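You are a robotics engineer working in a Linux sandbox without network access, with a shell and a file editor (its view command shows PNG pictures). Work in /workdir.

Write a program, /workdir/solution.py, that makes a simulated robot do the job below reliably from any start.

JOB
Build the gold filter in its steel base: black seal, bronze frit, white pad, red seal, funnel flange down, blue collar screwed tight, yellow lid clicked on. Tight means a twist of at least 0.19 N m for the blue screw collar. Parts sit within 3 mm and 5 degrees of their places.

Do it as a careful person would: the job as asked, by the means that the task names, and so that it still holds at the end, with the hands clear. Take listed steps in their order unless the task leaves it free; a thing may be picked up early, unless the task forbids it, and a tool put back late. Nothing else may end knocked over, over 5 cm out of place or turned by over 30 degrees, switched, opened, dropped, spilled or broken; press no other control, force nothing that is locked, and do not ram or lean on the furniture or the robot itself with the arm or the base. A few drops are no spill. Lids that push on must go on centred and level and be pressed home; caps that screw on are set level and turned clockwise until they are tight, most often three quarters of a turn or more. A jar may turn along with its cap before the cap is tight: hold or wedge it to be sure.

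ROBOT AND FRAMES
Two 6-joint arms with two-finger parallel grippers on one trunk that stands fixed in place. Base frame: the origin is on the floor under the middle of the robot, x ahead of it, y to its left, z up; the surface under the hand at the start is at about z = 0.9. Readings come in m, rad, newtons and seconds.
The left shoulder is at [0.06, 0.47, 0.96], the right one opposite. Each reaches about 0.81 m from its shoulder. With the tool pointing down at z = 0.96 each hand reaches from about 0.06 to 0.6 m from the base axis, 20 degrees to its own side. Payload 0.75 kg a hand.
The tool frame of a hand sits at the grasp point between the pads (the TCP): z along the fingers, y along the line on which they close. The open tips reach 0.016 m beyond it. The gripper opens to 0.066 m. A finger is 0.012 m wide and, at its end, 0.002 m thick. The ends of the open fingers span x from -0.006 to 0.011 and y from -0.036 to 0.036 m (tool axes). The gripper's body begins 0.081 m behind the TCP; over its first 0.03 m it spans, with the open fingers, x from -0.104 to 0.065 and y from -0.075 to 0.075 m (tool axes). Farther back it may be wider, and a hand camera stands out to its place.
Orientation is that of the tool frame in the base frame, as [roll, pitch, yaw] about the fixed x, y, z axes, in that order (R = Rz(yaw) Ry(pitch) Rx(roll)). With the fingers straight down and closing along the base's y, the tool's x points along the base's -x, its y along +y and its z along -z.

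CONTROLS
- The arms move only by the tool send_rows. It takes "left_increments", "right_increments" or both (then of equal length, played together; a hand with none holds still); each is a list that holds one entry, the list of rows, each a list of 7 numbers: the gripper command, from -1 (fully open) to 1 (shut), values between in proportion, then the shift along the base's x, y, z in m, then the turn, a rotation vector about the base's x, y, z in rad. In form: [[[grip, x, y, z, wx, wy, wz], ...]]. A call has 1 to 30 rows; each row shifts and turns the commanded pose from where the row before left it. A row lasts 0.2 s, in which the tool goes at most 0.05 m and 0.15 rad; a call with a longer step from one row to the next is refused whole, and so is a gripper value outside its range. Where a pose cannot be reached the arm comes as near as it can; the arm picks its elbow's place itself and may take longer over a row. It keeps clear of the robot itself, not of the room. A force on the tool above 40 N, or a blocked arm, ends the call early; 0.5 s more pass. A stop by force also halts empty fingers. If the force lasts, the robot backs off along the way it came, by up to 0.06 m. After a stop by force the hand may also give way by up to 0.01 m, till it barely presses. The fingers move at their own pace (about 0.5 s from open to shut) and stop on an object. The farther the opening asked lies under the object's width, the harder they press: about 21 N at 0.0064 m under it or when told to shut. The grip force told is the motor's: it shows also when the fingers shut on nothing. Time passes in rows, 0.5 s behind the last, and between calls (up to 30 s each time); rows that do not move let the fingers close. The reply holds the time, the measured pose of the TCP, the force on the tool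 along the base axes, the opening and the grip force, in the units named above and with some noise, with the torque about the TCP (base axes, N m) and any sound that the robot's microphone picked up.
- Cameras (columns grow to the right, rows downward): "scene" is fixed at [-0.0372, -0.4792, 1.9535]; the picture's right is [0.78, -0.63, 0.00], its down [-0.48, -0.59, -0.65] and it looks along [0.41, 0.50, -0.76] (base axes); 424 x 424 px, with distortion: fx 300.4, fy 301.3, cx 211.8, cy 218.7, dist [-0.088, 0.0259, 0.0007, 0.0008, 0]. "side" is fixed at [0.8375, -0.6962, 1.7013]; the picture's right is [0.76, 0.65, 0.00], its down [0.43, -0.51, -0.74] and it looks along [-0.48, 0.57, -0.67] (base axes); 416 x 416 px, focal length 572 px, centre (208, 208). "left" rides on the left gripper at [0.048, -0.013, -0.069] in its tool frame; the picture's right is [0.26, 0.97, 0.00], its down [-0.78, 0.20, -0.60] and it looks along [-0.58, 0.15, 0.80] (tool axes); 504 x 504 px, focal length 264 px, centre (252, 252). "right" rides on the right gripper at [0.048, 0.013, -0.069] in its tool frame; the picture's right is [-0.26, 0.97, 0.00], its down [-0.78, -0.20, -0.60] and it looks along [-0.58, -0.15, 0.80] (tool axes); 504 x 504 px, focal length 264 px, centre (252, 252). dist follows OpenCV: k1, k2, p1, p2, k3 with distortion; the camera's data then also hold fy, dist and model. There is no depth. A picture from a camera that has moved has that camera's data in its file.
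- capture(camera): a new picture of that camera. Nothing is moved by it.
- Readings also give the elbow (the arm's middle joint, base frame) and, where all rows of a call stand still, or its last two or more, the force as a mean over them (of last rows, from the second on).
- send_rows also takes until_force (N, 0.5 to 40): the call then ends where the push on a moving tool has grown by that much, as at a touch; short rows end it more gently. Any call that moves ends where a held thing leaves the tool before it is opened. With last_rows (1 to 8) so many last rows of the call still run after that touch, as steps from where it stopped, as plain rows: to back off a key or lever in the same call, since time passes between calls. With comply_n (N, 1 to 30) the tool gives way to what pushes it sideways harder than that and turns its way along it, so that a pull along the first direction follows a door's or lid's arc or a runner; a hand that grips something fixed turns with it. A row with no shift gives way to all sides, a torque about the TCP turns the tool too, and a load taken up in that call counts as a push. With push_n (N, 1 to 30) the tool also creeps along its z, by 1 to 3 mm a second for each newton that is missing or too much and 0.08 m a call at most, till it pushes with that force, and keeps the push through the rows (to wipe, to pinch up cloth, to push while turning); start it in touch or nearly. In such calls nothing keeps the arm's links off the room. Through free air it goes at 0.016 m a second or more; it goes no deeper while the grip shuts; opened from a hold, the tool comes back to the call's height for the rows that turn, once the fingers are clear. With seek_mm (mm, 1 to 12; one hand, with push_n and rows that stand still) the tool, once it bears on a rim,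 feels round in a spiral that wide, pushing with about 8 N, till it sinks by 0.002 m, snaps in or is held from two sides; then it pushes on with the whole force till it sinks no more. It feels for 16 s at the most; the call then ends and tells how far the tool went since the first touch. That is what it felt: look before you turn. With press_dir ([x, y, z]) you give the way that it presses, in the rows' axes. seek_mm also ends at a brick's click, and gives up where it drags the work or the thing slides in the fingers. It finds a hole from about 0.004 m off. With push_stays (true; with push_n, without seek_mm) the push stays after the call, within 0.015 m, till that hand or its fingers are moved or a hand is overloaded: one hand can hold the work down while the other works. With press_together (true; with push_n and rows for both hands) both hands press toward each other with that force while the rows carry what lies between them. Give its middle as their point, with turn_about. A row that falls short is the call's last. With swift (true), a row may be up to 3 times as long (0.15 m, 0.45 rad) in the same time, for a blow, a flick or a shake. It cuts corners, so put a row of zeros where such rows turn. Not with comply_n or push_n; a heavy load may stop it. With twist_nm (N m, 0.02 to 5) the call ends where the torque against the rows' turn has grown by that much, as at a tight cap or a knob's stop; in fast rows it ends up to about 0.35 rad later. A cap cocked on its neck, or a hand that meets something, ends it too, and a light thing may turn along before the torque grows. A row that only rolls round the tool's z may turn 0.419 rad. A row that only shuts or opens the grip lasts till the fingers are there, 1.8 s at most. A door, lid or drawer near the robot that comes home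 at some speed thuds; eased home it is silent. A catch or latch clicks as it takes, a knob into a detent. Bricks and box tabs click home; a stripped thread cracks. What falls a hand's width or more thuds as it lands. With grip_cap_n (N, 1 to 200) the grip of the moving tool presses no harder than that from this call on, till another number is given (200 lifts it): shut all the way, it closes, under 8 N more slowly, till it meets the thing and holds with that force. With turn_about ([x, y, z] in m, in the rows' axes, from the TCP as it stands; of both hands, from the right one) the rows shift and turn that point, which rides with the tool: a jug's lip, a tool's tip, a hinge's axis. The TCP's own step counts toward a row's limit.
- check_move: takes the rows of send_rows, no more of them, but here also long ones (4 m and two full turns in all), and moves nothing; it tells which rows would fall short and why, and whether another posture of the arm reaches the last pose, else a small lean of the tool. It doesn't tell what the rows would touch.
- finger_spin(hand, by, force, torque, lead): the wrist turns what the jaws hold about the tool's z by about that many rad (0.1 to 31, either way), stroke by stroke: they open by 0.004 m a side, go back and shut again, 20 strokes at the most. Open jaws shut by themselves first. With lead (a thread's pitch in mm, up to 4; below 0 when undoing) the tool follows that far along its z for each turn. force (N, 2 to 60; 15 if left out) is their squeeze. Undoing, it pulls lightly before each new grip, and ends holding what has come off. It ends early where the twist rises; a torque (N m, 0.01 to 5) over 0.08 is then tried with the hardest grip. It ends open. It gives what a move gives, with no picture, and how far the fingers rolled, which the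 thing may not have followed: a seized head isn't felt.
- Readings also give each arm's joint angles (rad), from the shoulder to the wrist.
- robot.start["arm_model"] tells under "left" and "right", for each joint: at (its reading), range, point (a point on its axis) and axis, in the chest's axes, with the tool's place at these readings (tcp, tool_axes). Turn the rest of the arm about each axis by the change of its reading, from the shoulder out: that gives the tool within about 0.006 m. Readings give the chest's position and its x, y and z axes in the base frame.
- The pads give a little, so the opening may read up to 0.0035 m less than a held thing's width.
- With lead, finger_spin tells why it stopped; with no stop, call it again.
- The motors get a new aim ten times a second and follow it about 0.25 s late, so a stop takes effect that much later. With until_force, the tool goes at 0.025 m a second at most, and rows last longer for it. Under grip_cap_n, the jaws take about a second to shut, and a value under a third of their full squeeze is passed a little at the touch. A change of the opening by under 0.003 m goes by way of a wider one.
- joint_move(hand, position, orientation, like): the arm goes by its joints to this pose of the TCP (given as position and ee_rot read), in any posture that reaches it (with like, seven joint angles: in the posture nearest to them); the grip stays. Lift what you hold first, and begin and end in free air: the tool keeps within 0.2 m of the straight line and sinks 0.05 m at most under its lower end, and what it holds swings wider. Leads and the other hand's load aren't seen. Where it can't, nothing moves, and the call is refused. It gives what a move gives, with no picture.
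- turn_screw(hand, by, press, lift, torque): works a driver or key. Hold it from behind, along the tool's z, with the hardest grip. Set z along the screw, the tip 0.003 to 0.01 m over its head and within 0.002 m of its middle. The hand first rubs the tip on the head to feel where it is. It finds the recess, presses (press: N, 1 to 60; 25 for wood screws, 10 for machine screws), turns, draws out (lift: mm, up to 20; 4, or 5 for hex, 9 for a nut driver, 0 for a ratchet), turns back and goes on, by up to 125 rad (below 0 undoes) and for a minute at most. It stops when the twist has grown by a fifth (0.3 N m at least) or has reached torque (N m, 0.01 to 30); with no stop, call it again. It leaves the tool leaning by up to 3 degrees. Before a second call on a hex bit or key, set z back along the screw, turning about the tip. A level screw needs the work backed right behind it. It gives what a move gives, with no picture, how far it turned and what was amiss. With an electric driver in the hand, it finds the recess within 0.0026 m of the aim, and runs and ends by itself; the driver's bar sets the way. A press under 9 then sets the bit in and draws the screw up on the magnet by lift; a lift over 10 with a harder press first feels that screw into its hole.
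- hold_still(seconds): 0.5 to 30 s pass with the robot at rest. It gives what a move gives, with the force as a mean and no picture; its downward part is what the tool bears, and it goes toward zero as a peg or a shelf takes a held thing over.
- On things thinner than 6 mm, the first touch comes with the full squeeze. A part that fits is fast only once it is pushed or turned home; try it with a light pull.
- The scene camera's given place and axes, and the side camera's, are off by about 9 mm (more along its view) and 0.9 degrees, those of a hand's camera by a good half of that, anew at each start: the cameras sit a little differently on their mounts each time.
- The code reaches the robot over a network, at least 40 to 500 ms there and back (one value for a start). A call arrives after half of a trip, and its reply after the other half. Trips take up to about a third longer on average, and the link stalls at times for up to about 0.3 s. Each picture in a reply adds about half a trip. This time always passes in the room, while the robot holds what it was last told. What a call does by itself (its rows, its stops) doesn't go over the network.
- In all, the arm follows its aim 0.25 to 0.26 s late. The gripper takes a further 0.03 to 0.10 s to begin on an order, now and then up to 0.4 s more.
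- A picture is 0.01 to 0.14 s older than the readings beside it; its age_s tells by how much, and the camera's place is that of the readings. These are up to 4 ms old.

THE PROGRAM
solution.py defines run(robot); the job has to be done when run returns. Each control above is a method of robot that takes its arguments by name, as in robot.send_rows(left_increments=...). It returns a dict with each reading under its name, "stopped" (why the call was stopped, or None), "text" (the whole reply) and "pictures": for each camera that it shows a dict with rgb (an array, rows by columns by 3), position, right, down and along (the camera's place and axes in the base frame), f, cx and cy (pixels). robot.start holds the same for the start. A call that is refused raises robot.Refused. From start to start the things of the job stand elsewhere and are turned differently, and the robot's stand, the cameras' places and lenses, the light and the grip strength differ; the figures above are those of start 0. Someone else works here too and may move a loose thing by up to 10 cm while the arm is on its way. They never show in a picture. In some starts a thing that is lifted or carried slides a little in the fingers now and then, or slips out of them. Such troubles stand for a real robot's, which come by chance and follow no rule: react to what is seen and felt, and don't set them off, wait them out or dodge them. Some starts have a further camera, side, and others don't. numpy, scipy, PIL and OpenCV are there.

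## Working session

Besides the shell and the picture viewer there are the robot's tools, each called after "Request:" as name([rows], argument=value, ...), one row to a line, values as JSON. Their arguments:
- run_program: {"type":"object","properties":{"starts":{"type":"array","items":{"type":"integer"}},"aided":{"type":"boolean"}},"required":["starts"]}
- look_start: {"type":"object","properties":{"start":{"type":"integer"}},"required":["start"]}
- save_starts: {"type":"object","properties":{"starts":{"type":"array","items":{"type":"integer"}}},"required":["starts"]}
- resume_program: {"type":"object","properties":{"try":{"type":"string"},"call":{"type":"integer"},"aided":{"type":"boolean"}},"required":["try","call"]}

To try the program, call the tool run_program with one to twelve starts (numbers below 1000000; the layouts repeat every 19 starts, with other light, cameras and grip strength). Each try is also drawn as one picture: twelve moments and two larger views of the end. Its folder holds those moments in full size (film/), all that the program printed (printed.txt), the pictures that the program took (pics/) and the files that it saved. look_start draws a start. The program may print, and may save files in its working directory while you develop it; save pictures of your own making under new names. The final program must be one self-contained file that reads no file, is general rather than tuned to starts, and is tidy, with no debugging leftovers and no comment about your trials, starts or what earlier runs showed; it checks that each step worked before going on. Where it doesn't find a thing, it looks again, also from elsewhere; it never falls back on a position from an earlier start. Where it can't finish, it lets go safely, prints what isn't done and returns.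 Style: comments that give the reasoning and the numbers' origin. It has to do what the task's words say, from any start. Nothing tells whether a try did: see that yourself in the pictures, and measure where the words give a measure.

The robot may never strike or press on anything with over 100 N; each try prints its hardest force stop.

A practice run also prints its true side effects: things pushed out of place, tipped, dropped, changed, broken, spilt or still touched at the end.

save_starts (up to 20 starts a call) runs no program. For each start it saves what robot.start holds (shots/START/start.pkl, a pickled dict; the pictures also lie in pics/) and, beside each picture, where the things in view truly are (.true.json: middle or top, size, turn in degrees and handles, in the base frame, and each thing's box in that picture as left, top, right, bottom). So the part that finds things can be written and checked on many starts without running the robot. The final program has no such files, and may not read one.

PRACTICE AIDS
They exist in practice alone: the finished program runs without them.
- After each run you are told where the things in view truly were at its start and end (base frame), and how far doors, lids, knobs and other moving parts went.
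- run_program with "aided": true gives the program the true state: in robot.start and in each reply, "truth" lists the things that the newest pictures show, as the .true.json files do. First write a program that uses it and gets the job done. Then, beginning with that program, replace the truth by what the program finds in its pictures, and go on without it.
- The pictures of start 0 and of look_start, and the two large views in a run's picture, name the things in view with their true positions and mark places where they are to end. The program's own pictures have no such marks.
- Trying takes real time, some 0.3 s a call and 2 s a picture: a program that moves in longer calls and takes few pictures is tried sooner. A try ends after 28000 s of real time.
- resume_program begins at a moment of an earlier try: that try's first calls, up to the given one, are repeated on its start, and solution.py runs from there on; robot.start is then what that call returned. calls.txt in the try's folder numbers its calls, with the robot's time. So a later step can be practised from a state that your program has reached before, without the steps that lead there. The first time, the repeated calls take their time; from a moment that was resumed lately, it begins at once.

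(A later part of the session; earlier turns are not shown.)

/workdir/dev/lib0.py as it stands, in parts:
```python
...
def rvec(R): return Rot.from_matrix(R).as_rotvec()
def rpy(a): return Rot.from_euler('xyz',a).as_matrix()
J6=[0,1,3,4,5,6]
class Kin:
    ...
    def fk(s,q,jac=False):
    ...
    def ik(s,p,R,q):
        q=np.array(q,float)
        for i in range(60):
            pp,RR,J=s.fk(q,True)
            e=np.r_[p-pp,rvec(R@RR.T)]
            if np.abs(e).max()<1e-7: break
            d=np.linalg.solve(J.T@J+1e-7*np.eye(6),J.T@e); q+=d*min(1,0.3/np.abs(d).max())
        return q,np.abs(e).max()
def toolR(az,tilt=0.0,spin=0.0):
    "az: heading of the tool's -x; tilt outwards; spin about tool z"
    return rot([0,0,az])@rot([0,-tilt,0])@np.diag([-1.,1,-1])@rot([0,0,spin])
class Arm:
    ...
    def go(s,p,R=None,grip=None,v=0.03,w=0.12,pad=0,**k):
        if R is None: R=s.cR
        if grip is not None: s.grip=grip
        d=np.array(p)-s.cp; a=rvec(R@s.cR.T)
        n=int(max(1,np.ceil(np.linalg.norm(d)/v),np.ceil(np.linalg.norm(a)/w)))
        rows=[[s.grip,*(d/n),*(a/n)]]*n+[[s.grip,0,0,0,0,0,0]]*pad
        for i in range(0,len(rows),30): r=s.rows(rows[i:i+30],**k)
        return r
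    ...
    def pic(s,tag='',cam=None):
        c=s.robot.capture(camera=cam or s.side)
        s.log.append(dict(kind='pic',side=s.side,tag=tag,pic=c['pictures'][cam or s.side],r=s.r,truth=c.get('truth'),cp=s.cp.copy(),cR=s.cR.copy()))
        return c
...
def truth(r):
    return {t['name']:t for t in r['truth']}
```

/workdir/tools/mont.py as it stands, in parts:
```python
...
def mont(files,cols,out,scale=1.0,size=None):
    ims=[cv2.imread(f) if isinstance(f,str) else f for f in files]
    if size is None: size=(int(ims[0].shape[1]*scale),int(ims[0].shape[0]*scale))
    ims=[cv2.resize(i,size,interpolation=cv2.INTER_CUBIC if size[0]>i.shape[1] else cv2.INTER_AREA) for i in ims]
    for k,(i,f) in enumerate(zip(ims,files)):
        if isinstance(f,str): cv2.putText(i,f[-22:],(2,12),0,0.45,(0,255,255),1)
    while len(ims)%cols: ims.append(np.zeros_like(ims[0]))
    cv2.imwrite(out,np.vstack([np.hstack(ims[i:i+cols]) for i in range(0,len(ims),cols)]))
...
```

View /workdir/view/a.png

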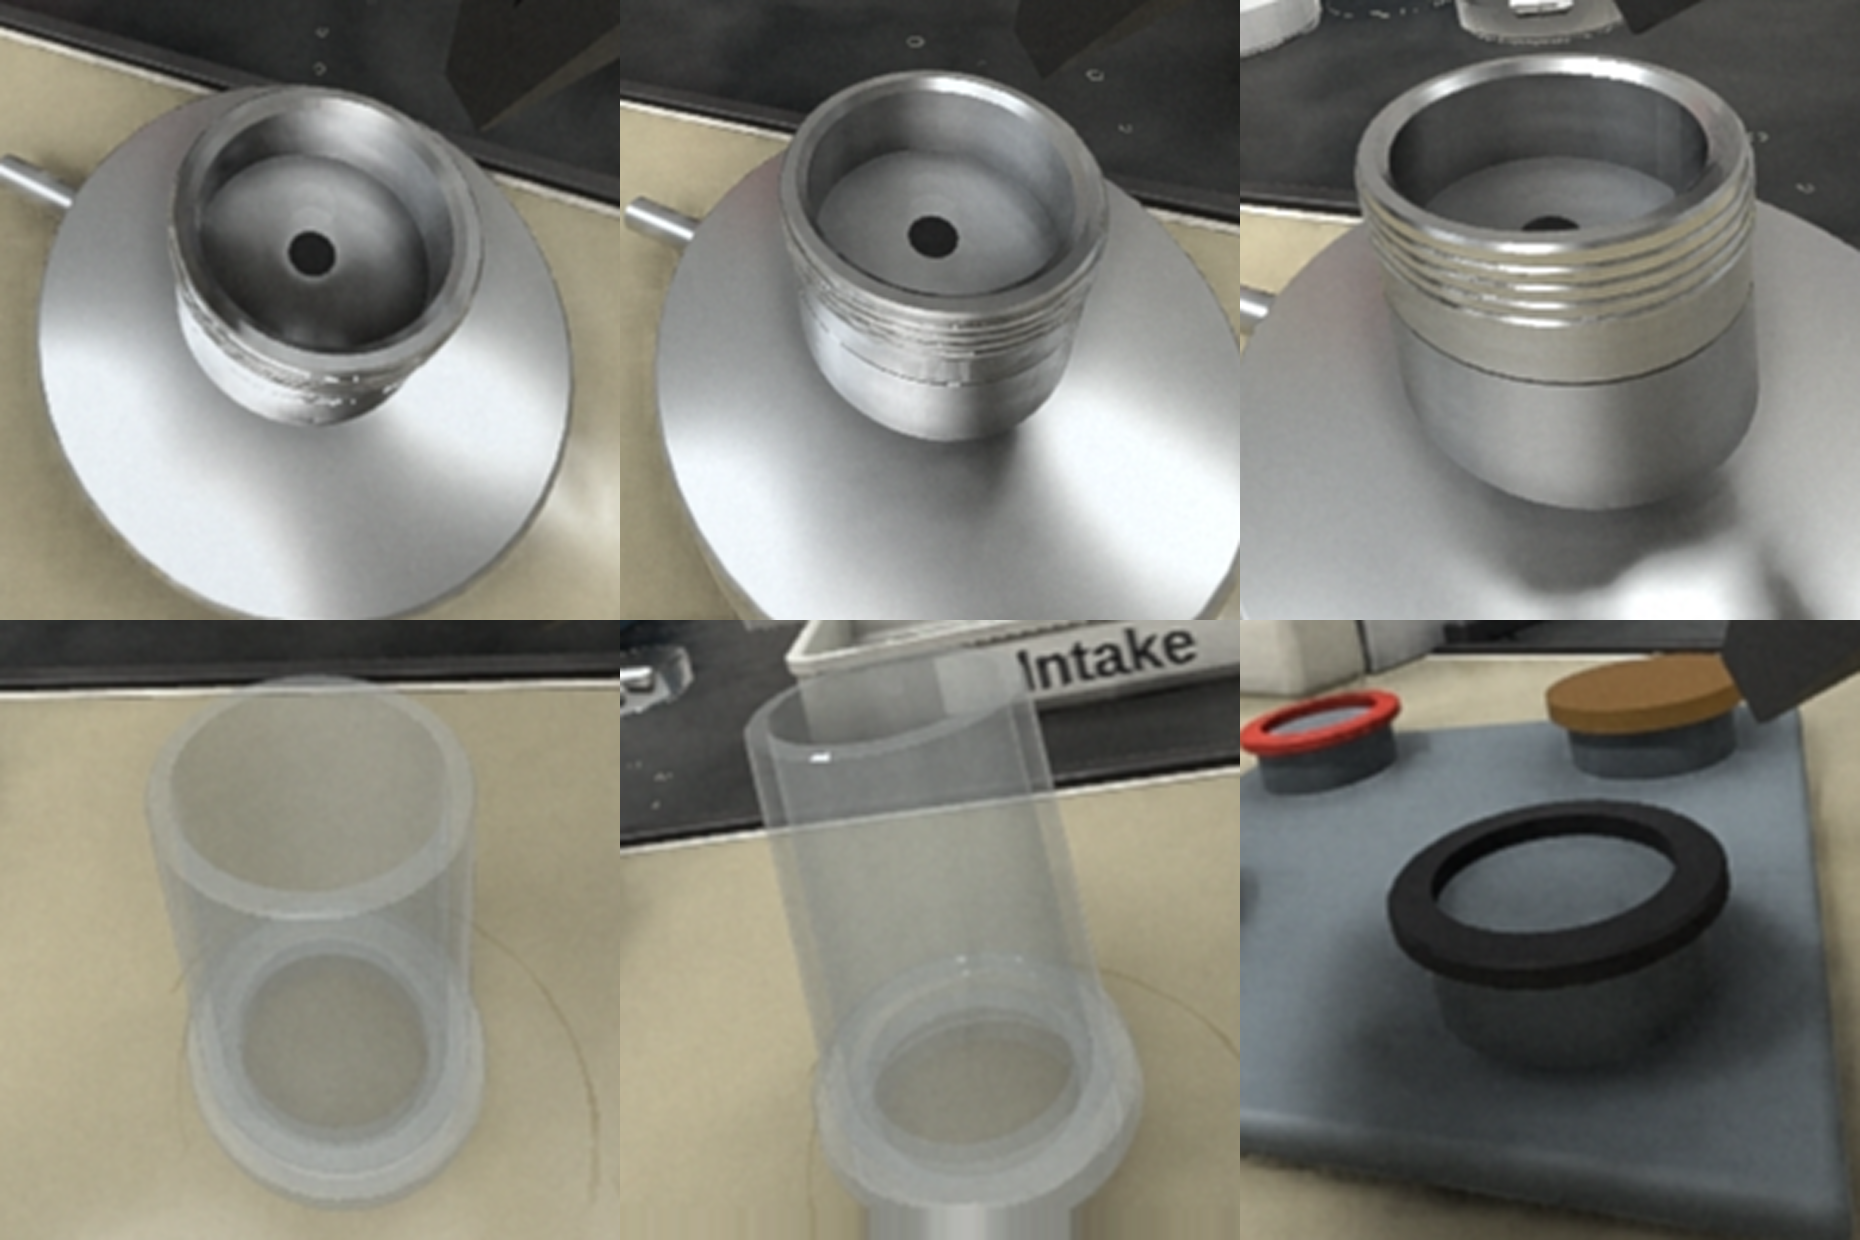

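```bash
cd /workdir; python3 - <<'E'
import pickle,numpy as np,sys
sys.path.insert(0,'dev')
from lib0 import *
for s in range(19):
    st=pickle.load(open(f'shots/{s}/start.pkl','rb'))
    out=[]
    for side in ('left','right'):
        p=st['pictures'][side]; R=rpy(st[side+'_ee_rot']); t=np.array(st[side+'_position'])
        out.append((p['rgb'].shape[0],p['f'],p['cx'],p['cy'],p.get('dist'),(R.T@(p['position']-t)).round(4).tolist(),(R.T@p['along']).round(3).tolist()))
    print(s,out)
log=pickle.load(open('runs/003_start0/log.pkl','rb'))
st=pickle.load(open('shots/0/start.pkl','rb')); k=Kin(st,'right')
for e in [e for e in log if e['kind']=='pic'][::3]:
    r=e['r']; q=np.array(r['right_joint angles'])[J6]; p,R=k.fk(q); Rr=rpy(r['right_ee_rot']); t=np.array(r['right_position']); c=e['pic']
    print(e['tag'],q,(p-t)*1000,np.degrees(rvec(R@Rr.T)).round(2),Rr.T@(c['position']-t),Rr.T@c['along'],Rr.T@c['right'],c['age_s'])
print(k.fk(np.zeros(6)))
E
```

```text
0 [(504, 263.7, 252.0, 252.0, None, [0.0477, -0.0128, -0.0698], [-0.577, 0.155, 0.802]), (504, 263.7, 252.0, 252.0, None, [0.0474, 0.0116, -0.0693], [-0.577, -0.152, 0.802])]
1 [(504, 263.7, 252.0, 252.0, None, [0.0478, -0.0125, -0.0695], [-0.576, 0.153, 0.803]), (504, 263.7, 252.0, 252.0, None, [0.0483, 0.0121, -0.0692], [-0.576, -0.152, 0.804])]
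2 [(504, 263.7, 252.0, 252.0, None, [0.0475, -0.0131, -0.0695], [-0.577, 0.153, 0.802]), (504, 263.7, 252.0, 252.0, None, [0.0472, 0.0128, -0.0692], [-0.577, -0.151, 0.802])]
3 [(504, 263.7, 252.0, 252.0, None, [0.0477, -0.0126, -0.0695], [-0.577, 0.154, 0.802]), (504, 263.7, 252.0, 252.0, None, [0.048, 0.013, -0.0695], [-0.576, -0.151, 0.803])]
4 [(504, 263.7, 252.0, 252.0, None, [0.0475, -0.0123, -0.0697], [-0.578, 0.153, 0.802]), (504, 263.7, 252.0, 252.0, None, [0.0482, 0.0135, -0.0691], [-0.577, -0.153, 0.803])]
5 [(504, 263.7, 252.0, 252.0, None, [0.0481, -0.0128, -0.0694], [-0.578, 0.152, 0.802]), (504, 263.7, 252.0, 252.0, None, [0.047, 0.0129, -0.0695], [-0.577, -0.154, 0.802])]
6 [(504, 263.7, 252.0, 252.0, None, [0.0476, -0.0122, -0.0696], [-0.577, 0.155, 0.802]), (504, 263.7, 252.0, 252.0, None, [0.0485, 0.0129, -0.0691], [-0.578, -0.151, 0.802])]
7 [(504, 263.7, 252.0, 252.0, None, [0.0482, -0.0124, -0.0694], [-0.576, 0.152, 0.803]), (504, 263.7, 252.0, 252.0, None, [0.0479, 0.0118, -0.0693], [-0.576, -0.153, 0.803])]
8 [(504, 263.7, 252.0, 252.0, None, [0.0479, -0.0127, -0.0695], [-0.577, 0.152, 0.802]), (504, 263.7, 252.0, 252.0, None, [0.0476, 0.0125, -0.0691], [-0.576, -0.155, 0.802])]
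9 [(504, 263.7, 252.0, 252.0, None, [0.0479, -0.0122, -0.0695], [-0.577, 0.153, 0.803]), (504, 263.7, 252.0, 252.0, None, [0.0486, 0.0121, -0.0692], [-0.576, -0.153, 0.803])]
10 [(504, 263.7, 252.0, 252.0, None, [0.0475, -0.0128, -0.0694], [-0.576, 0.151, 0.803]), (504, 263.7, 252.0, 252.0, None, [0.047, 0.0128, -0.0691], [-0.576, -0.154, 0.803])]
11 [(504, 263.7, 252.0, 252.0, None, [0.0482, -0.0125, -0.0697], [-0.578, 0.152, 0.802]), (504, 263.7, 252.0, 252.0, None, [0.0479, 0.0119, -0.0691], [-0.578, -0.153, 0.801])]
12 [(504, 263.7, 252.0, 252.0, None, [0.0481, -0.0126, -0.0695], [-0.578, 0.151, 0.802]), (504, 263.7, 252.0, 252.0, None, [0.0484, 0.0128, -0.0692], [-0.578, -0.155, 0.801])]
13 [(504, 263.7, 252.0, 252.0, None, [0.0478, -0.0126, -0.0696], [-0.577, 0.153, 0.802]), (504, 263.7, 252.0, 252.0, None, [0.0484, 0.0127, -0.0693], [-0.576, -0.153, 0.803])]
14 [(504, 263.7, 252.0, 252.0, None, [0.0479, -0.0126, -0.0696], [-0.577, 0.152, 0.803]), (504, 263.7, 252.0, 252.0, None, [0.0472, 0.0127, -0.0691], [-0.576, -0.153, 0.803])]
15 [(504, 263.7, 252.0, 252.0, None, [0.0474, -0.0123, -0.0699], [-0.576, 0.153, 0.803]), (504, 263.7, 252.0, 252.0, None, [0.0486, 0.0125, -0.0692], [-0.576, -0.15, 0.803])]
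16 [(504, 263.7, 252.0, 252.0, None, [0.0481, -0.0128, -0.0695], [-0.578, 0.154, 0.802]), (504, 263.7, 252.0, 252.0, None, [0.0477, 0.012, -0.0692], [-0.576, -0.151, 0.803])]
17 [(504, 263.7, 252.0, 252.0, None, [0.0481, -0.0128, -0.0696], [-0.577, 0.154, 0.802]), (504, 263.7, 252.0, 252.0, None, [0.0477, 0.012, -0.0691], [-0.576, -0.153, 0.803])]
18 [(504, 263.7, 252.0, 252.0, None, [0.0475, -0.0127, -0.0698], [-0.577, 0.153, 0.803]), (504, 263.7, 252.0, 252.0, None, [0.0482, 0.0127, -0.0692], [-0.578, -0.153, 0.801])]
steel filter base [ 0.628  0.34   1.091  0.012  1.379 -0.012] [ 0.236  -0.2626  0.2768] [-0.07 -0.09  0.01] [ 0.048   0.0119 -0.069 ] [-0.5783 -0.1528  0.8015] [-0.2566  0.9665 -0.0008] 0.054
steel filter base [ 0.627  0.358  1.37   0.017  1.093 -0.014] [-0.1386  0.0506  0.0532] [ 0.   -0.04  0.05] [ 0.048   0.0117 -0.0693] [-0.5785 -0.1525  0.8013] [-0.2565  0.9666 -0.0013] 0.038
steel filter base [ 0.625  0.204  1.405  0.014  1.021 -0.012] [0.0112 0.1559 0.362 ] [ 0.01 -0.09  0.02] [ 0.0483  0.0118 -0.0695] [-0.5787 -0.1531  0.8011] [-0.2565  0.9665 -0.0006] 0.054
steel filter base [ 0.627  0.349  1.168  0.014  1.302 -0.009] [-0.006   0.2469 -0.1861] [-0.01 -0.04 -0.01] [ 0.048   0.0122 -0.0693] [-0.5789 -0.1535  0.8008] [-0.257   0.9665 -0.0005] 0.046
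clear filter funnel [ 0.375 -0.052  1.929  0.024  0.846 -0.024] [-0.0604 -0.2631 -0.3667] [-0.07  0.05 -0.  ] [ 0.0482  0.0115 -0.0693] [-0.5776 -0.153   0.8019] [-0.2568  0.9665 -0.0005] 0.037
clear filter funnel [ 0.374  0.178  1.347  0.014  1.625 -0.01 ] [-0.2031  0.0025  0.0506] [0.01 0.03 0.02] [ 0.0478  0.0119 -0.0692] [-0.578  -0.1516  0.8019] [-0.2563  0.9666 -0.0021] 0.028
blue screw collar [ 0.677 -0.476  2.426  0.026  0.766 -0.03 ] [-0.0096 -0.031   0.0186] [-0.02  0.08 -0.05] [ 0.0482  0.0121 -0.0694] [-0.5771 -0.1527  0.8023] [-0.2569  0.9665 -0.0009] 0.029
yellow funnel lid [ 0.894  0.311  1.503  0.014  1.328 -0.007] [ 0.1385 -0.3259  0.0333] [ 0.02 -0.02 -0.05] [ 0.0484  0.0118 -0.0693] [-0.5784 -0.1524  0.8014] [-0.2572  0.9664 -0.0018] 0.057
yellow funnel lid [ 0.888  0.042  1.592  0.024  1.168 -0.026] [ 0.3951 -0.3161 -0.4597] [-0.09 -0.01 -0.07] [ 0.0484  0.012  -0.0694] [-0.5785 -0.153   0.8011] [-0.2567  0.9665 -0.0009] 0.029
black seal [ 0.983  0.414  1.574  0.051  0.403 -0.054] [-0.2856  0.2137  0.133 ] [0.01 0.02 0.08] [ 0.0479  0.0119 -0.0696] [-0.5778 -0.152   0.8019] [-0.2563  0.9665 -0.0014] 0.044
grip [ 0.981  0.468  1.08   0.016  1.084 -0.017] [0.3271 0.0989 0.4462] [ 0.04  0.01 -0.13] [ 0.048   0.0122 -0.0695] [-0.5776 -0.1534  0.8018] [-0.2574  0.9663 -0.0006] 0.033
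(array([ 0.1194, -0.4701,  1.7597]), array([[ 1.    , -0.0006, -0.0008],
       [ 0.0006,  1.    ,  0.    ],
       [ 0.0008, -0.    ,  1.    ]]))
```

```bash
cd /workdir; cat > dev/met.py <<'E'
import numpy as np, cv2, pickle
from lib0 import *
from scipy.optimize import least_squares
class View:
    def __init__(s,pic):
        s.rgb=pic['rgb']; s.f=pic['f']; s.c=np.array([pic['cx']-.5,pic['cy']-.5])
        s.R=Rot.from_matrix(np.c_[pic['right'],pic['down'],pic['along']]).as_matrix(); s.p=np.array(pic['position'],float)
        s.img=cv2.GaussianBlur(s.rgb.astype(np.float32),(0,0),0.7)
    def proj(s,P,R=None,p=None):
        R=s.R if R is None else R; p=s.p if p is None else p
        C=(P-p)@R; return C[...,:2]/C[...,2:]*s.f+s.c
    def profiles(s,uv,n,L):
        t=np.arange(-L-1,L+1.01,0.5)
        xy=(uv[:,None]+n[:,None]*t[:,None]).astype(np.float32); tg=np.c_[-n[:,1],n[:,0]].astype(np.float32)[:,None]
        v=sum(cv2.remap(s.img,xy+k*tg,None,cv2.INTER_CUBIC,borderMode=cv2.BORDER_REPLICATE) for k in (-1,0,1))/3
        g=v[:,2:]-v[:,:-2]
        return t[1:-1],np.linalg.norm(g,axis=2)
    def match(s,uv,n,L):
        t,g=s.profiles(uv,n,L)
        pk=(g[:,1:-1]>=g[:,:-2])&(g[:,1:-1]>g[:,2:])
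        sc=np.where(pk,np.minimum(g[:,1:-1],25)*np.exp(-.5*(t[1:-1]/(0.7*L))**2),0)
        i=sc.argmax(1)+1; k=np.arange(len(i)); a,b,c=g[k,i-1],g[k,i],g[k,i+1]
        d=t[i]+0.25*(a-c)/np.minimum(a-2*b+c,-1e-6)
        return d,np.where(sc.max(1)>0,b,0)
def hidden(P,eye,solids,eps=3e-4):
    D=P-eye; out=np.zeros(len(P),bool)
    for ri,ro,z0,z1 in solids:
        ta=(z0+eps-eye[2])/D[:,2]; tb=(z1-eps-eye[2])/D[:,2]
        t0=np.maximum(np.minimum(ta,tb),0); t1=np.minimum(np.maximum(ta,tb),1)
        tm=np.clip(-(D[:,:2]@eye[:2])/(D[:,:2]**2).sum(1),t0,t1)
        rr=lambda t:np.linalg.norm(eye[:2]+D[:,:2]*t[:,None],axis=1)
        out|=(t0<t1)&(rr(tm)<ro-eps)&(np.maximum(rr(t0),rr(t1))>(ri+eps if ri else -1))
    return out
def circle(r,z,n=90):
    a=np.arange(n)*2*np.pi/n
    return np.c_[r*np.cos(a),r*np.sin(a),np.full(n,z)],np.c_[-np.sin(a),np.cos(a),0*a]
def limbs(r,z0,z1,eye,n=12):
    d=np.hypot(*eye[:2]); a0=np.arctan2(eye[1],eye[0]); b=np.arccos(min(1,r/d)); z=np.linspace(z0,z1,n+2)[1:-1]
    P=np.vstack([np.c_[np.full(n,r*np.cos(a)),np.full(n,r*np.sin(a)),z] for a in (a0-b,a0+b)])
    return P,np.tile([0,0,1.],(2*n,1))
def draw(v,pts,box=None,size=620,cols=None):
    allp=np.vstack(pts)
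    if box is None:
        lo=allp.min(0)-8; hi=allp.max(0)+8; w=max(hi-lo); c=(lo+hi)/2
    else: c=np.array(box[:2]); w=box[2]
    k=size/w; M=np.array([[k,0,size/2-k*c[0]],[0,k,size/2-k*c[1]]])
    im=cv2.warpAffine(v.rgb[:,:,::-1].copy(),M,(size,size),flags=cv2.INTER_CUBIC)
    C=cols or [(0,0,255),(0,255,0),(255,0,255),(255,255,0),(0,255,255),(255,0,0),(0,128,255)]
    for j,p in enumerate(pts):
        for u in p: cv2.circle(im,tuple((np.round((u*k+M[:,2])*8)).astype(int).tolist()),8,C[j%len(C)],-1,cv2.LINE_AA,3)
    return im
E
cat > /tmp/a.py <<'E'
import sys; sys.path[:0]=['/workdir/dev','/workdir/tools']
from met import *; from mont import mont
log=[e for e in pickle.load(open('runs/003_start0/log.pkl','rb')) if e['kind']=='pic']
ims=[]
for e in log[:9]:
    v=View(e['pic']); c=np.array([0.48,-0.163,0.9])
    ims.append(draw(v,[v.proj(circle(r,z)[0]+c) for r,z in [(0.05,0.02),(0.023,0.06),(0.0195,0.06),(0.0035,0.045)]],box=(200,130,330),size=450))
mont(ims,3,'view/a.png')
E
python3 /tmp/a.py
```

```text
(no output)
```

View /workdir/view/a.png

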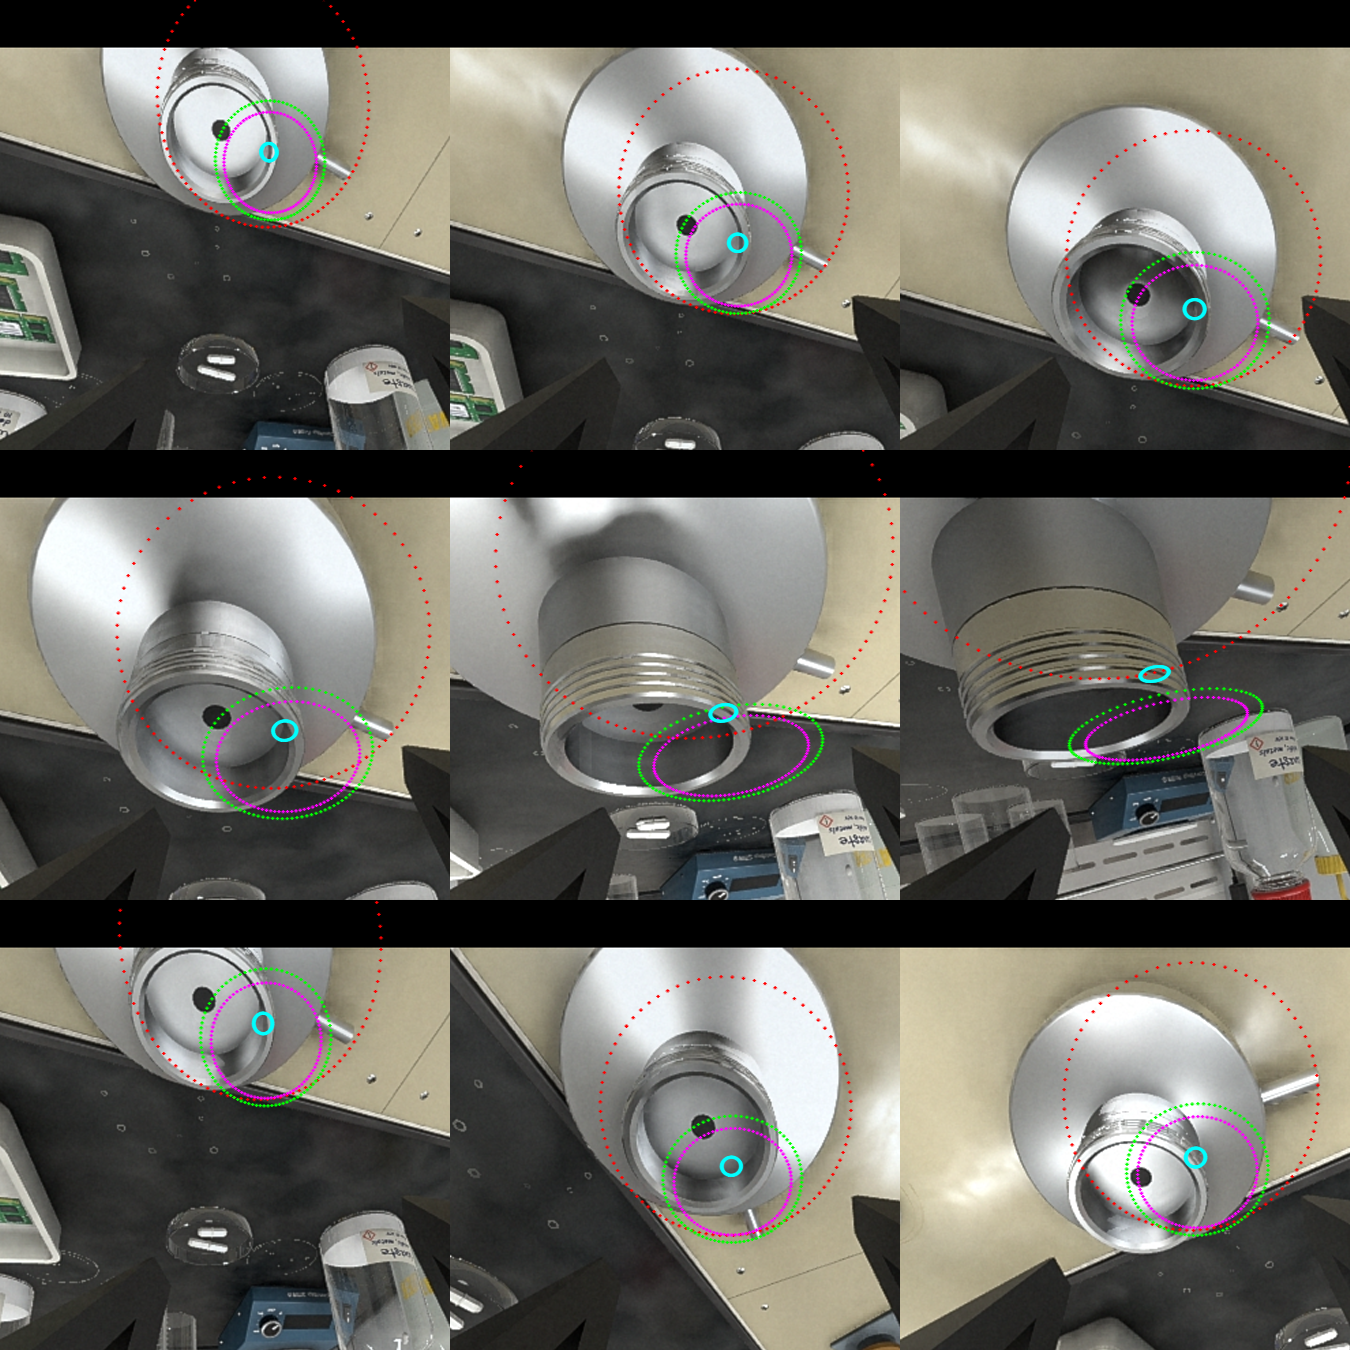

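```bash
cd /workdir; cat >> dev/met.py <<'E'
def feats(v,x,model,g,c0):
    "x: 6 pose correction of the object (translation, rotation about its foot); returns per feature points"
    Ro=rot(x[3:]); c=c0+x[:3]; eye=Ro.T@(v.p-c)
    F,solids=model(g,eye); out=[]
    for P,T in F:
        uv=v.proj(P@Ro.T+c); d=v.proj((P+1e-5*T)@Ro.T+c)-uv; d/=np.linalg.norm(d,axis=1)[:,None]
        ok=~hidden(P,eye,solids)&(uv.min(1)>3)&(uv.max(1)<500)
        out.append((uv,np.c_[d[:,1],-d[:,0]],ok))
    return out
def cat(F): return [np.concatenate(a) for a in zip(*F)]
def coarse(v,model,g,c0,span=0.03):
    gx=cv2.Sobel(cv2.GaussianBlur(v.img,(0,0),1),-1,1,0)/8; gy=cv2.Sobel(cv2.GaussianBlur(v.img,(0,0),1),-1,0,1)/8
    best=(-1,None); ray=c0+[0,0,.03]-v.p; dist=np.linalg.norm(ray); ray/=dist
    for dz in np.arange(-0.014,0.0141,0.002):
        uv,n,ok=cat(feats(v,np.r_[ray*dz,0,0,0],model,g,c0)); uv=uv[ok];n=n[ok]
        S=np.zeros((121,121))
        for u,m in zip(uv,n):
            a=cv2.getRectSubPix(gx,(121,121),tuple(u))*m[0]+cv2.getRectSubPix(gy,(121,121),tuple(u))*m[1]
            S+=np.minimum(np.linalg.norm(a,axis=2),8)
        S/=len(uv); i,j=np.unravel_index(S.argmax(),S.shape)
        if S.max()>best[0]: best=(S.max(),dz,j-60,i-60)
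    _,dz,du,dv=best
    m=c0+[0,0,.03]+ray*dz; u=v.proj(m); a=np.r_[(u-v.c)/v.f,1]; b=np.r_[(u+[du,dv]-v.c)/v.f,1]
    w=np.cross(a/np.linalg.norm(a),b/np.linalg.norm(b)); Rw=rot(v.R@w)
    return np.r_[v.p+Rw@(c0+ray*dz-v.p)-c0,rvec(Rw)*0.5]
def bundle(V,X,model,g,free,c0,Ls=(5,4,3,2,2,1.5,1.5)):
    X=[x.copy() for x in X]; g=dict(g)
    for L in Ls:
        A=[];B=[];nv=len(V)
        for i,(v,x) in enumerate(zip(V,X)):
            uv,n,ok=cat(feats(v,x,model,g,c0)); d,w=v.match(uv,n,L); ok&=w>4
            J=np.zeros((len(uv),6*nv+len(free)))
            for k in range(6):
                e=np.zeros(6);e[k]=1e-5; J[:,6*i+k]=((cat(feats(v,x+e,model,g,c0))[0]-uv)*n).sum(1)/1e-5
            for k,nm in enumerate(free):
                h=dict(g);h[nm]+=1e-5; J[:,6*nv+k]=((cat(feats(v,x,model,h,c0))[0]-uv)*n).sum(1)/1e-5
            A.append(J[ok]);B.append(d[ok])
        A=np.vstack(A);B=np.concatenate(B); dx=np.zeros(A.shape[1])
        pr=np.r_[np.tile([1/.03]*3+[1/.1,1/.1,1/.001],nv),[1/.002]*len(free)]**2
        cur=np.r_[np.concatenate(X),np.zeros(len(free))]
        for it in range(5):
            w=1/(1+((B-A@dx)/(L/4))**2)/0.5**2
            dx=np.linalg.solve(A.T@(A*w[:,None])+np.diag(pr),A.T@(w*B)-pr*cur)
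        for i in range(nv): X[i]+=dx[6*i:6*i+6]
        for k,nm in enumerate(free): g[nm]+=dx[6*nv+k]
    print('median res',np.median(abs(B-A@dx)),{k:round(x*1000,2) for k,x in g.items()})
    return X,g
E
cat > /tmp/a.py <<'E'
import sys; sys.path[:0]=['/workdir/dev','/workdir/tools']
from met import *; from mont import mont
log=[e for e in pickle.load(open('runs/003_start0/log.pkl','rb')) if e['kind']=='pic']
g=dict(rf=.05,zf=.02,ro=.023,ri=.0195,zt=.06,zw=.044,rh=.0035,rn=.0225,zn=.022)
def model(g,eye):
    F=[circle(g['rf'],g['zf']),circle(g['ro'],g['zt']),circle(g['ri'],g['zt']),circle(g['rh'],g['zw'],24),circle(g['ri'],g['zw']),circle(g['rn'],g['zn']),circle(g['rf'],0),limbs(g['rn'],.026,.042,eye)]
    return F,[(0,g['rf'],0,g['zf']),(0,g['rn'],0,g['zw']),(g['ri'],g['ro'],g['zw'],g['zt'])]
c0=np.array([0.4787,-0.1739,0.9])
V=[View(e['pic']) for e in log[:10]]
X=[coarse(v,model,g,c0) for v in V]
X,g=bundle(V,X,model,g,[],c0,(6,5,4))
X,g=bundle(V,X,model,g,['zf','ro','ri','zw','rh','rn','zn'],c0,(5,5,4,4,3,3,2,2,1.5,1.5))
for x in X: print(x[:3]*1000,np.degrees(x[3:]))
mont([draw(v,[u[ok] for u,n,ok in feats(v,x,model,g,c0)],box=(195,135,270),size=600) for v,x in zip(V,X)][1:7],3,'view/a.png')
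pickle.dump((X,g),open('/tmp/base.pkl','wb'))
E
time python3 /tmp/a.py
```

```text
median res 0.6597627892595076 {'rf': 50.0, 'zf': 20.0, 'ro': 23.0, 'ri': 19.5, 'zt': 60.0, 'zw': 44.0, 'rh': 3.5, 'rn': 22.5, 'zn': 22.0}
median res 0.2219438255377527 {'rf': 50.0, 'zf': np.float64(23.32), 'ro': np.float64(23.64), 'ri': np.float64(19.38), 'zt': 60.0, 'zw': np.float64(44.89), 'rh': np.float64(3.92), 'rn': np.float64(23.43), 'zn': np.float64(27.95)}
[  1.3879 -10.6567  -3.2335] [-0.1129  0.4062 -0.    ]
[ 1.8878 -9.5954 -1.2993] [-0.1076  0.5299  0.    ]
[ 2.5584 -8.6753  0.4104] [-0.0078  0.9207 -0.    ]
[ 3.696  -9.1573 -1.0452] [-0.3928  0.3442  0.    ]
[  0.3469 -10.5023  -0.4071] [-0.1225  0.5046 -0.    ]
[ -2.6737 -12.553   -0.8247] [-2.4685  2.0935 -0.    ]
[  2.5682 -10.8677  -3.5738] [-0.4802  0.1099 -0.    ]
[ 3.4243 -5.4467 -0.366 ] [ 0.1471  0.9821 -0.    ]
[ -0.561  -11.1888  -0.361 ] [-0.8503  0.372  -0.    ]
[  1.9083 -10.276   -2.4253] [-0.3474  0.4492 -0.    ]
real	0m17.137s
user	0m18.583s
sys	0m0.104s
```

View /workdir/view/a.png

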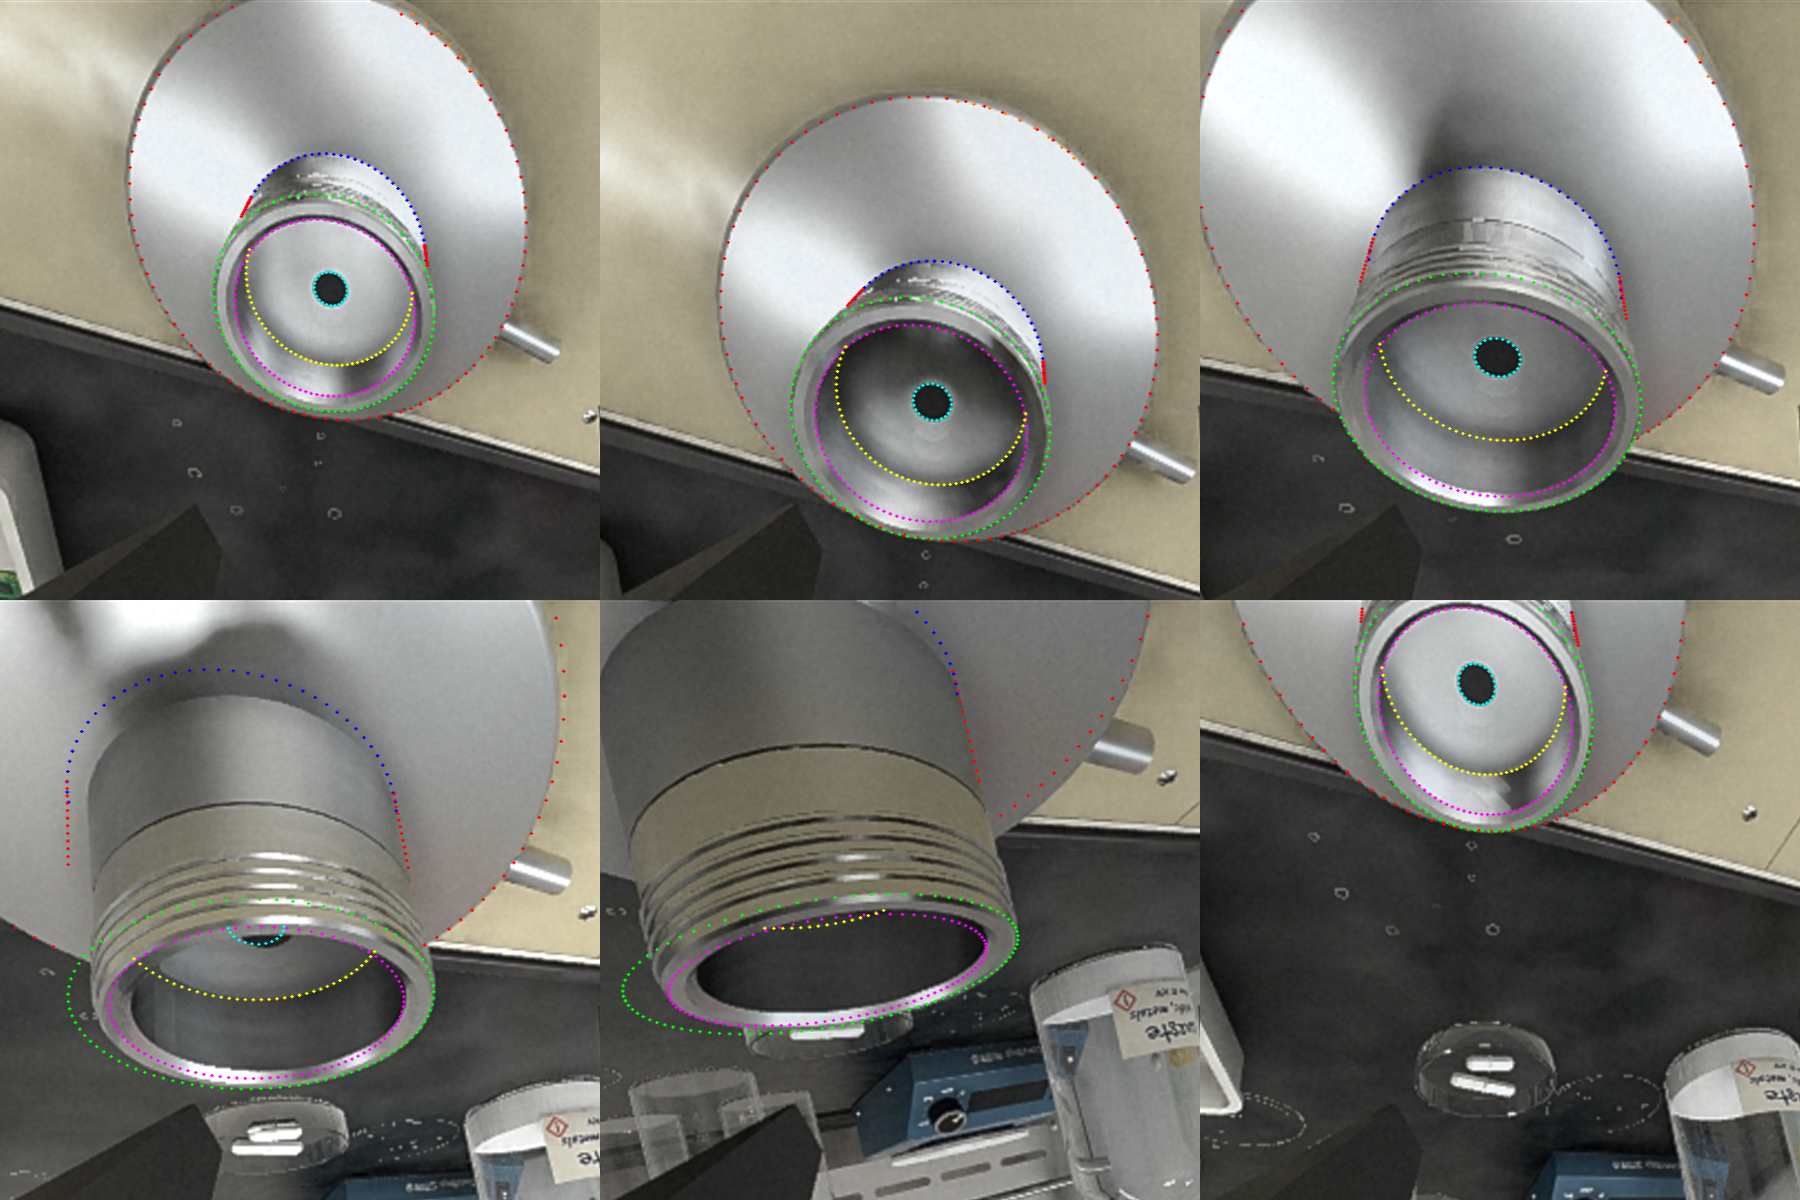

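```bash
cd /workdir; cat > solution.py <<'E'
import sys; sys.path.insert(0,'/workdir/dev')
from lib0 import *
def run(robot):
    log=[]
    R=Arm(robot,'right',log); L=Arm(robot,'left',log)
    T=truth(robot.start); rng=np.random.default_rng(1)
    try:
        R.go([0.25,-0.36,1.15],toolR(R.az([0.25,-0.36,1.15])))
        c=np.array(T['disc rest']['centre'])
        def look(A,dz,tilt,back=0.0,spin=0,daz=0,tag='post'):
            az=A.az(c)+daz; p=np.array([c[0]-back*np.cos(az),c[1]-back*np.sin(az),0.917+dz])
            Rt=toolR(az,np.radians(tilt),spin)
            q,e=A.kin.ik(p,Rt,A.q)
            if e>1e-4 or q[2]<0.3: print('no reach',dz,tilt); return
            A.go(p,Rt,pad=2); A.pic(tag)
        for a in [(0.14,0,0.01),(0.09,-15,0.0),(0.09,15,0.05),(0.07,30,0.07),(0.10,0,0.03,0,0.5),(0.10,0,0.03,0,-0.4),(0.10,15,0.04,0,0.8),(0.10,-20,-0.02),(0.09,5,0.03)]:
            look(L,*a)
        qc,_=L.kin.ik(L.cp,L.cR,L.q)
        for i in range(44):
            ph=i//11%2*2-1
            d=np.array([0.0012,0.003,0.003,0.003,0.003,0.003])*ph*np.array([1,1,-1,1,1,-1])
            qc=qc+d; p,Rr=L.kin.fk(qc); L.go(p,Rr); L.pic('step')
        look(L,0.09,-15,0.08,tag='f')
        for g in (-1,-0.6,-0.2,0.2,0.6,0.95): L.go(L.cp,grip=g,pad=2); L.pic('finger')
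        L.grip=-1
        L.go([0.25,0.36,1.15],toolR(L.az([0.25,0.36,1.15])))
        for a in [(0.14,15,0.09),(0.10,25,0.10),(0.12,10,0.10,0,0.4),(0.12,10,0.10,0,-0.4),(0.09,20,0.08)]:
            look(R,*a)
        R.go([0.36,-0.4,1.15],toolR(0.6,-0.2)); R.go([0.36,-0.4,1.01],toolR(1.0,-0.25))
        for g in (-1,-0.6,-0.2,0.2,0.6,0.95): R.go(R.cp,grip=g,pad=2); R.pic('finger')
    finally:
        pickle.dump(log,open('log.pkl','wb'))
E
```

```text
(no output)
```

Request:
run_program(starts=[3,8], aided=true)

```text
start 3: the program ran to its end; ended at 109 s after 138 calls; force stops 0; side effects: none; picture: runs/004_start3/film.png
truly, at the start (base frame, m): steel filter base middle [0.363, -0.023, 0.93], turned -86.0 degrees; black seal middle [0.363, 0.081, 0.916], turned -80.0 degrees; bronze frit middle [0.434, 0.093, 0.917], turned -80.0 degrees; white filter pad middle [0.351, 0.152, 0.916], turned -80.0 degrees; red seal middle [0.422, 0.164, 0.916], turned -80.0 degrees; clear filter funnel middle [0.482, -0.066, 0.93], turned 169.0 degrees; blue screw collar middle [0.382, -0.23, 0.91], turned -92.0 degrees; yellow funnel lid middle [0.461, -0.144, 0.906], turned -65.0 degrees; disc rest middle [0.392, 0.122, 0.907], turned -80.0 degrees; hood light switch middle [0.509, 0.3, 1.3], turned to 14.0 degrees (shut -14.0, open 14.0); waste bottle cap middle [0.715, 0.065, 1.064], turned -90.0 degrees
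truly, at the end (base frame, m): steel filter base middle [0.363, -0.023, 0.93], turned -86.0 degrees; black seal middle [0.363, 0.081, 0.916], turned -80.0 degrees; bronze frit middle [0.434, 0.093, 0.917], turned -80.0 degrees; white filter pad middle [0.351, 0.152, 0.916], turned -80.0 degrees; red seal middle [0.422, 0.164, 0.916], turned -80.0 degrees; clear filter funnel middle [0.482, -0.066, 0.93], turned 169.0 degrees; blue screw collar middle [0.382, -0.23, 0.91], turned -92.0 degrees; yellow funnel lid middle [0.461, -0.144, 0.906], turned -65.0 degrees; hood light switch middle [0.509, 0.3, 1.3], turned to 14.0 degrees (shut -14.0, open 14.0); memory module middle [0.662, -0.295, 0.905], turned -85.0 degrees; intake tray middle [0.695, -0.3, 0.916], turned -86.0 degrees; disc rest middle [0.392, 0.122, 0.907], turned -80.0 degrees; slotted board rack middle [0.694, -0.597, 0.915], turned -116.0 degrees
truly, parts that move: hood light switch turns from -14 (shut) to 14 (open) degrees: 14 at the start, 14 to 14 on the way, 14 at the end
no reach 0.1 -20
no reach 0.14 15
no reach 0.12 10
no reach 0.12 10

start 8: the program ran to its end; ended at 93 s after 140 calls; force stops 0; side effects: none; picture: runs/004_start8/film.png
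truly, at the start (base frame, m): steel filter base middle [0.359, -0.029, 0.93], turned 107.0 degrees; black seal middle [0.346, 0.1, 0.916], turned -84.0 degrees; bronze frit middle [0.418, 0.108, 0.917], turned -84.0 degrees; white filter pad middle [0.339, 0.172, 0.916], turned -84.0 degrees; red seal middle [0.41, 0.179, 0.916], turned -84.0 degrees; clear filter funnel middle [0.323, -0.151, 0.93], turned -70.0 degrees; blue screw collar middle [0.497, -0.009, 0.91], turned -102.0 degrees; yellow funnel lid middle [0.36, -0.275, 0.906], turned -141.0 degrees; disc rest middle [0.378, 0.14, 0.907], turned -84.0 degrees
truly, at the end (base frame, m): steel filter base middle [0.359, -0.029, 0.93], turned 107.0 degrees; bronze frit middle [0.418, 0.108, 0.917], turned -84.0 degrees; white filter pad middle [0.339, 0.172, 0.916], turned -84.0 degrees; clear filter funnel middle [0.323, -0.151, 0.93], turned -70.0 degrees; blue screw collar middle [0.497, -0.009, 0.91], turned -102.0 degrees; yellow funnel lid middle [0.36, -0.275, 0.906], turned -141.0 degrees; memory module middle [0.662, -0.295, 0.905], turned -85.0 degrees; disc rest middle [0.378, 0.14, 0.907], turned -84.0 degrees; intake tray middle [0.695, -0.3, 0.916], turned -86.0 degrees; memory module middle [0.696, -0.302, 0.905], turned -87.0 degrees; memory module middle [0.679, -0.578, 0.919], turned -116.0 degrees; memory module middle [0.685, -0.59, 0.919], turned -116.0 degrees; laptop memory module middle [0.733, -0.335, 0.905], turned -84.0 degrees; memory module middle [0.688, -0.609, 0.933], turned -116.0 degrees; slotted board rack middle [0.694, -0.597, 0.915], turned -116.0 degrees; laptop memory module middle [0.728, -0.255, 0.905], turned -86.0 degrees
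no reach 0.14 15
no reach 0.12 10
no reach 0.12 10
```

```bash
cd /workdir; cat > /tmp/a.py <<'E'
import sys; sys.path[:0]=['/workdir/dev','/workdir/tools']
from met import *; from mont import mont
log=[e for e in pickle.load(open('runs/004_start3/log.pkl','rb')) if e['kind']=='pic']
print([(i,e['side'][0],e['tag'],e['r'][e['side']+'_gripper_width']) for i,e in enumerate(log) if e['tag']!='step'])
f=[e for e in log if e['tag']=='finger']
mont([e['pic']['rgb'][:,:,::-1].copy() for e in [log[0],log[3],f[0],f[3],f[6],f[9]]],3,'view/a.png')
E
python3 /tmp/a.py
```

```text
[(0, 'l', 'post', 0.066), (1, 'l', 'post', 0.066), (2, 'l', 'post', 0.066), (3, 'l', 'post', 0.066), (4, 'l', 'post', 0.066), (5, 'l', 'post', 0.066), (6, 'l', 'post', 0.066), (7, 'l', 'post', 0.066), (52, 'l', 'f', 0.066), (53, 'l', 'finger', 0.066), (54, 'l', 'finger', 0.0531), (55, 'l', 'finger', 0.0399), (56, 'l', 'finger', 0.0261), (57, 'l', 'finger', 0.0129), (58, 'l', 'finger', 0.0021), (59, 'r', 'post', 0.066), (60, 'r', 'post', 0.066), (61, 'r', 'finger', 0.066), (62, 'r', 'finger', 0.0531), (63, 'r', 'finger', 0.0399), (64, 'r', 'finger', 0.0261), (65, 'r', 'finger', 0.0129), (66, 'r', 'finger', 0.0021)]
```

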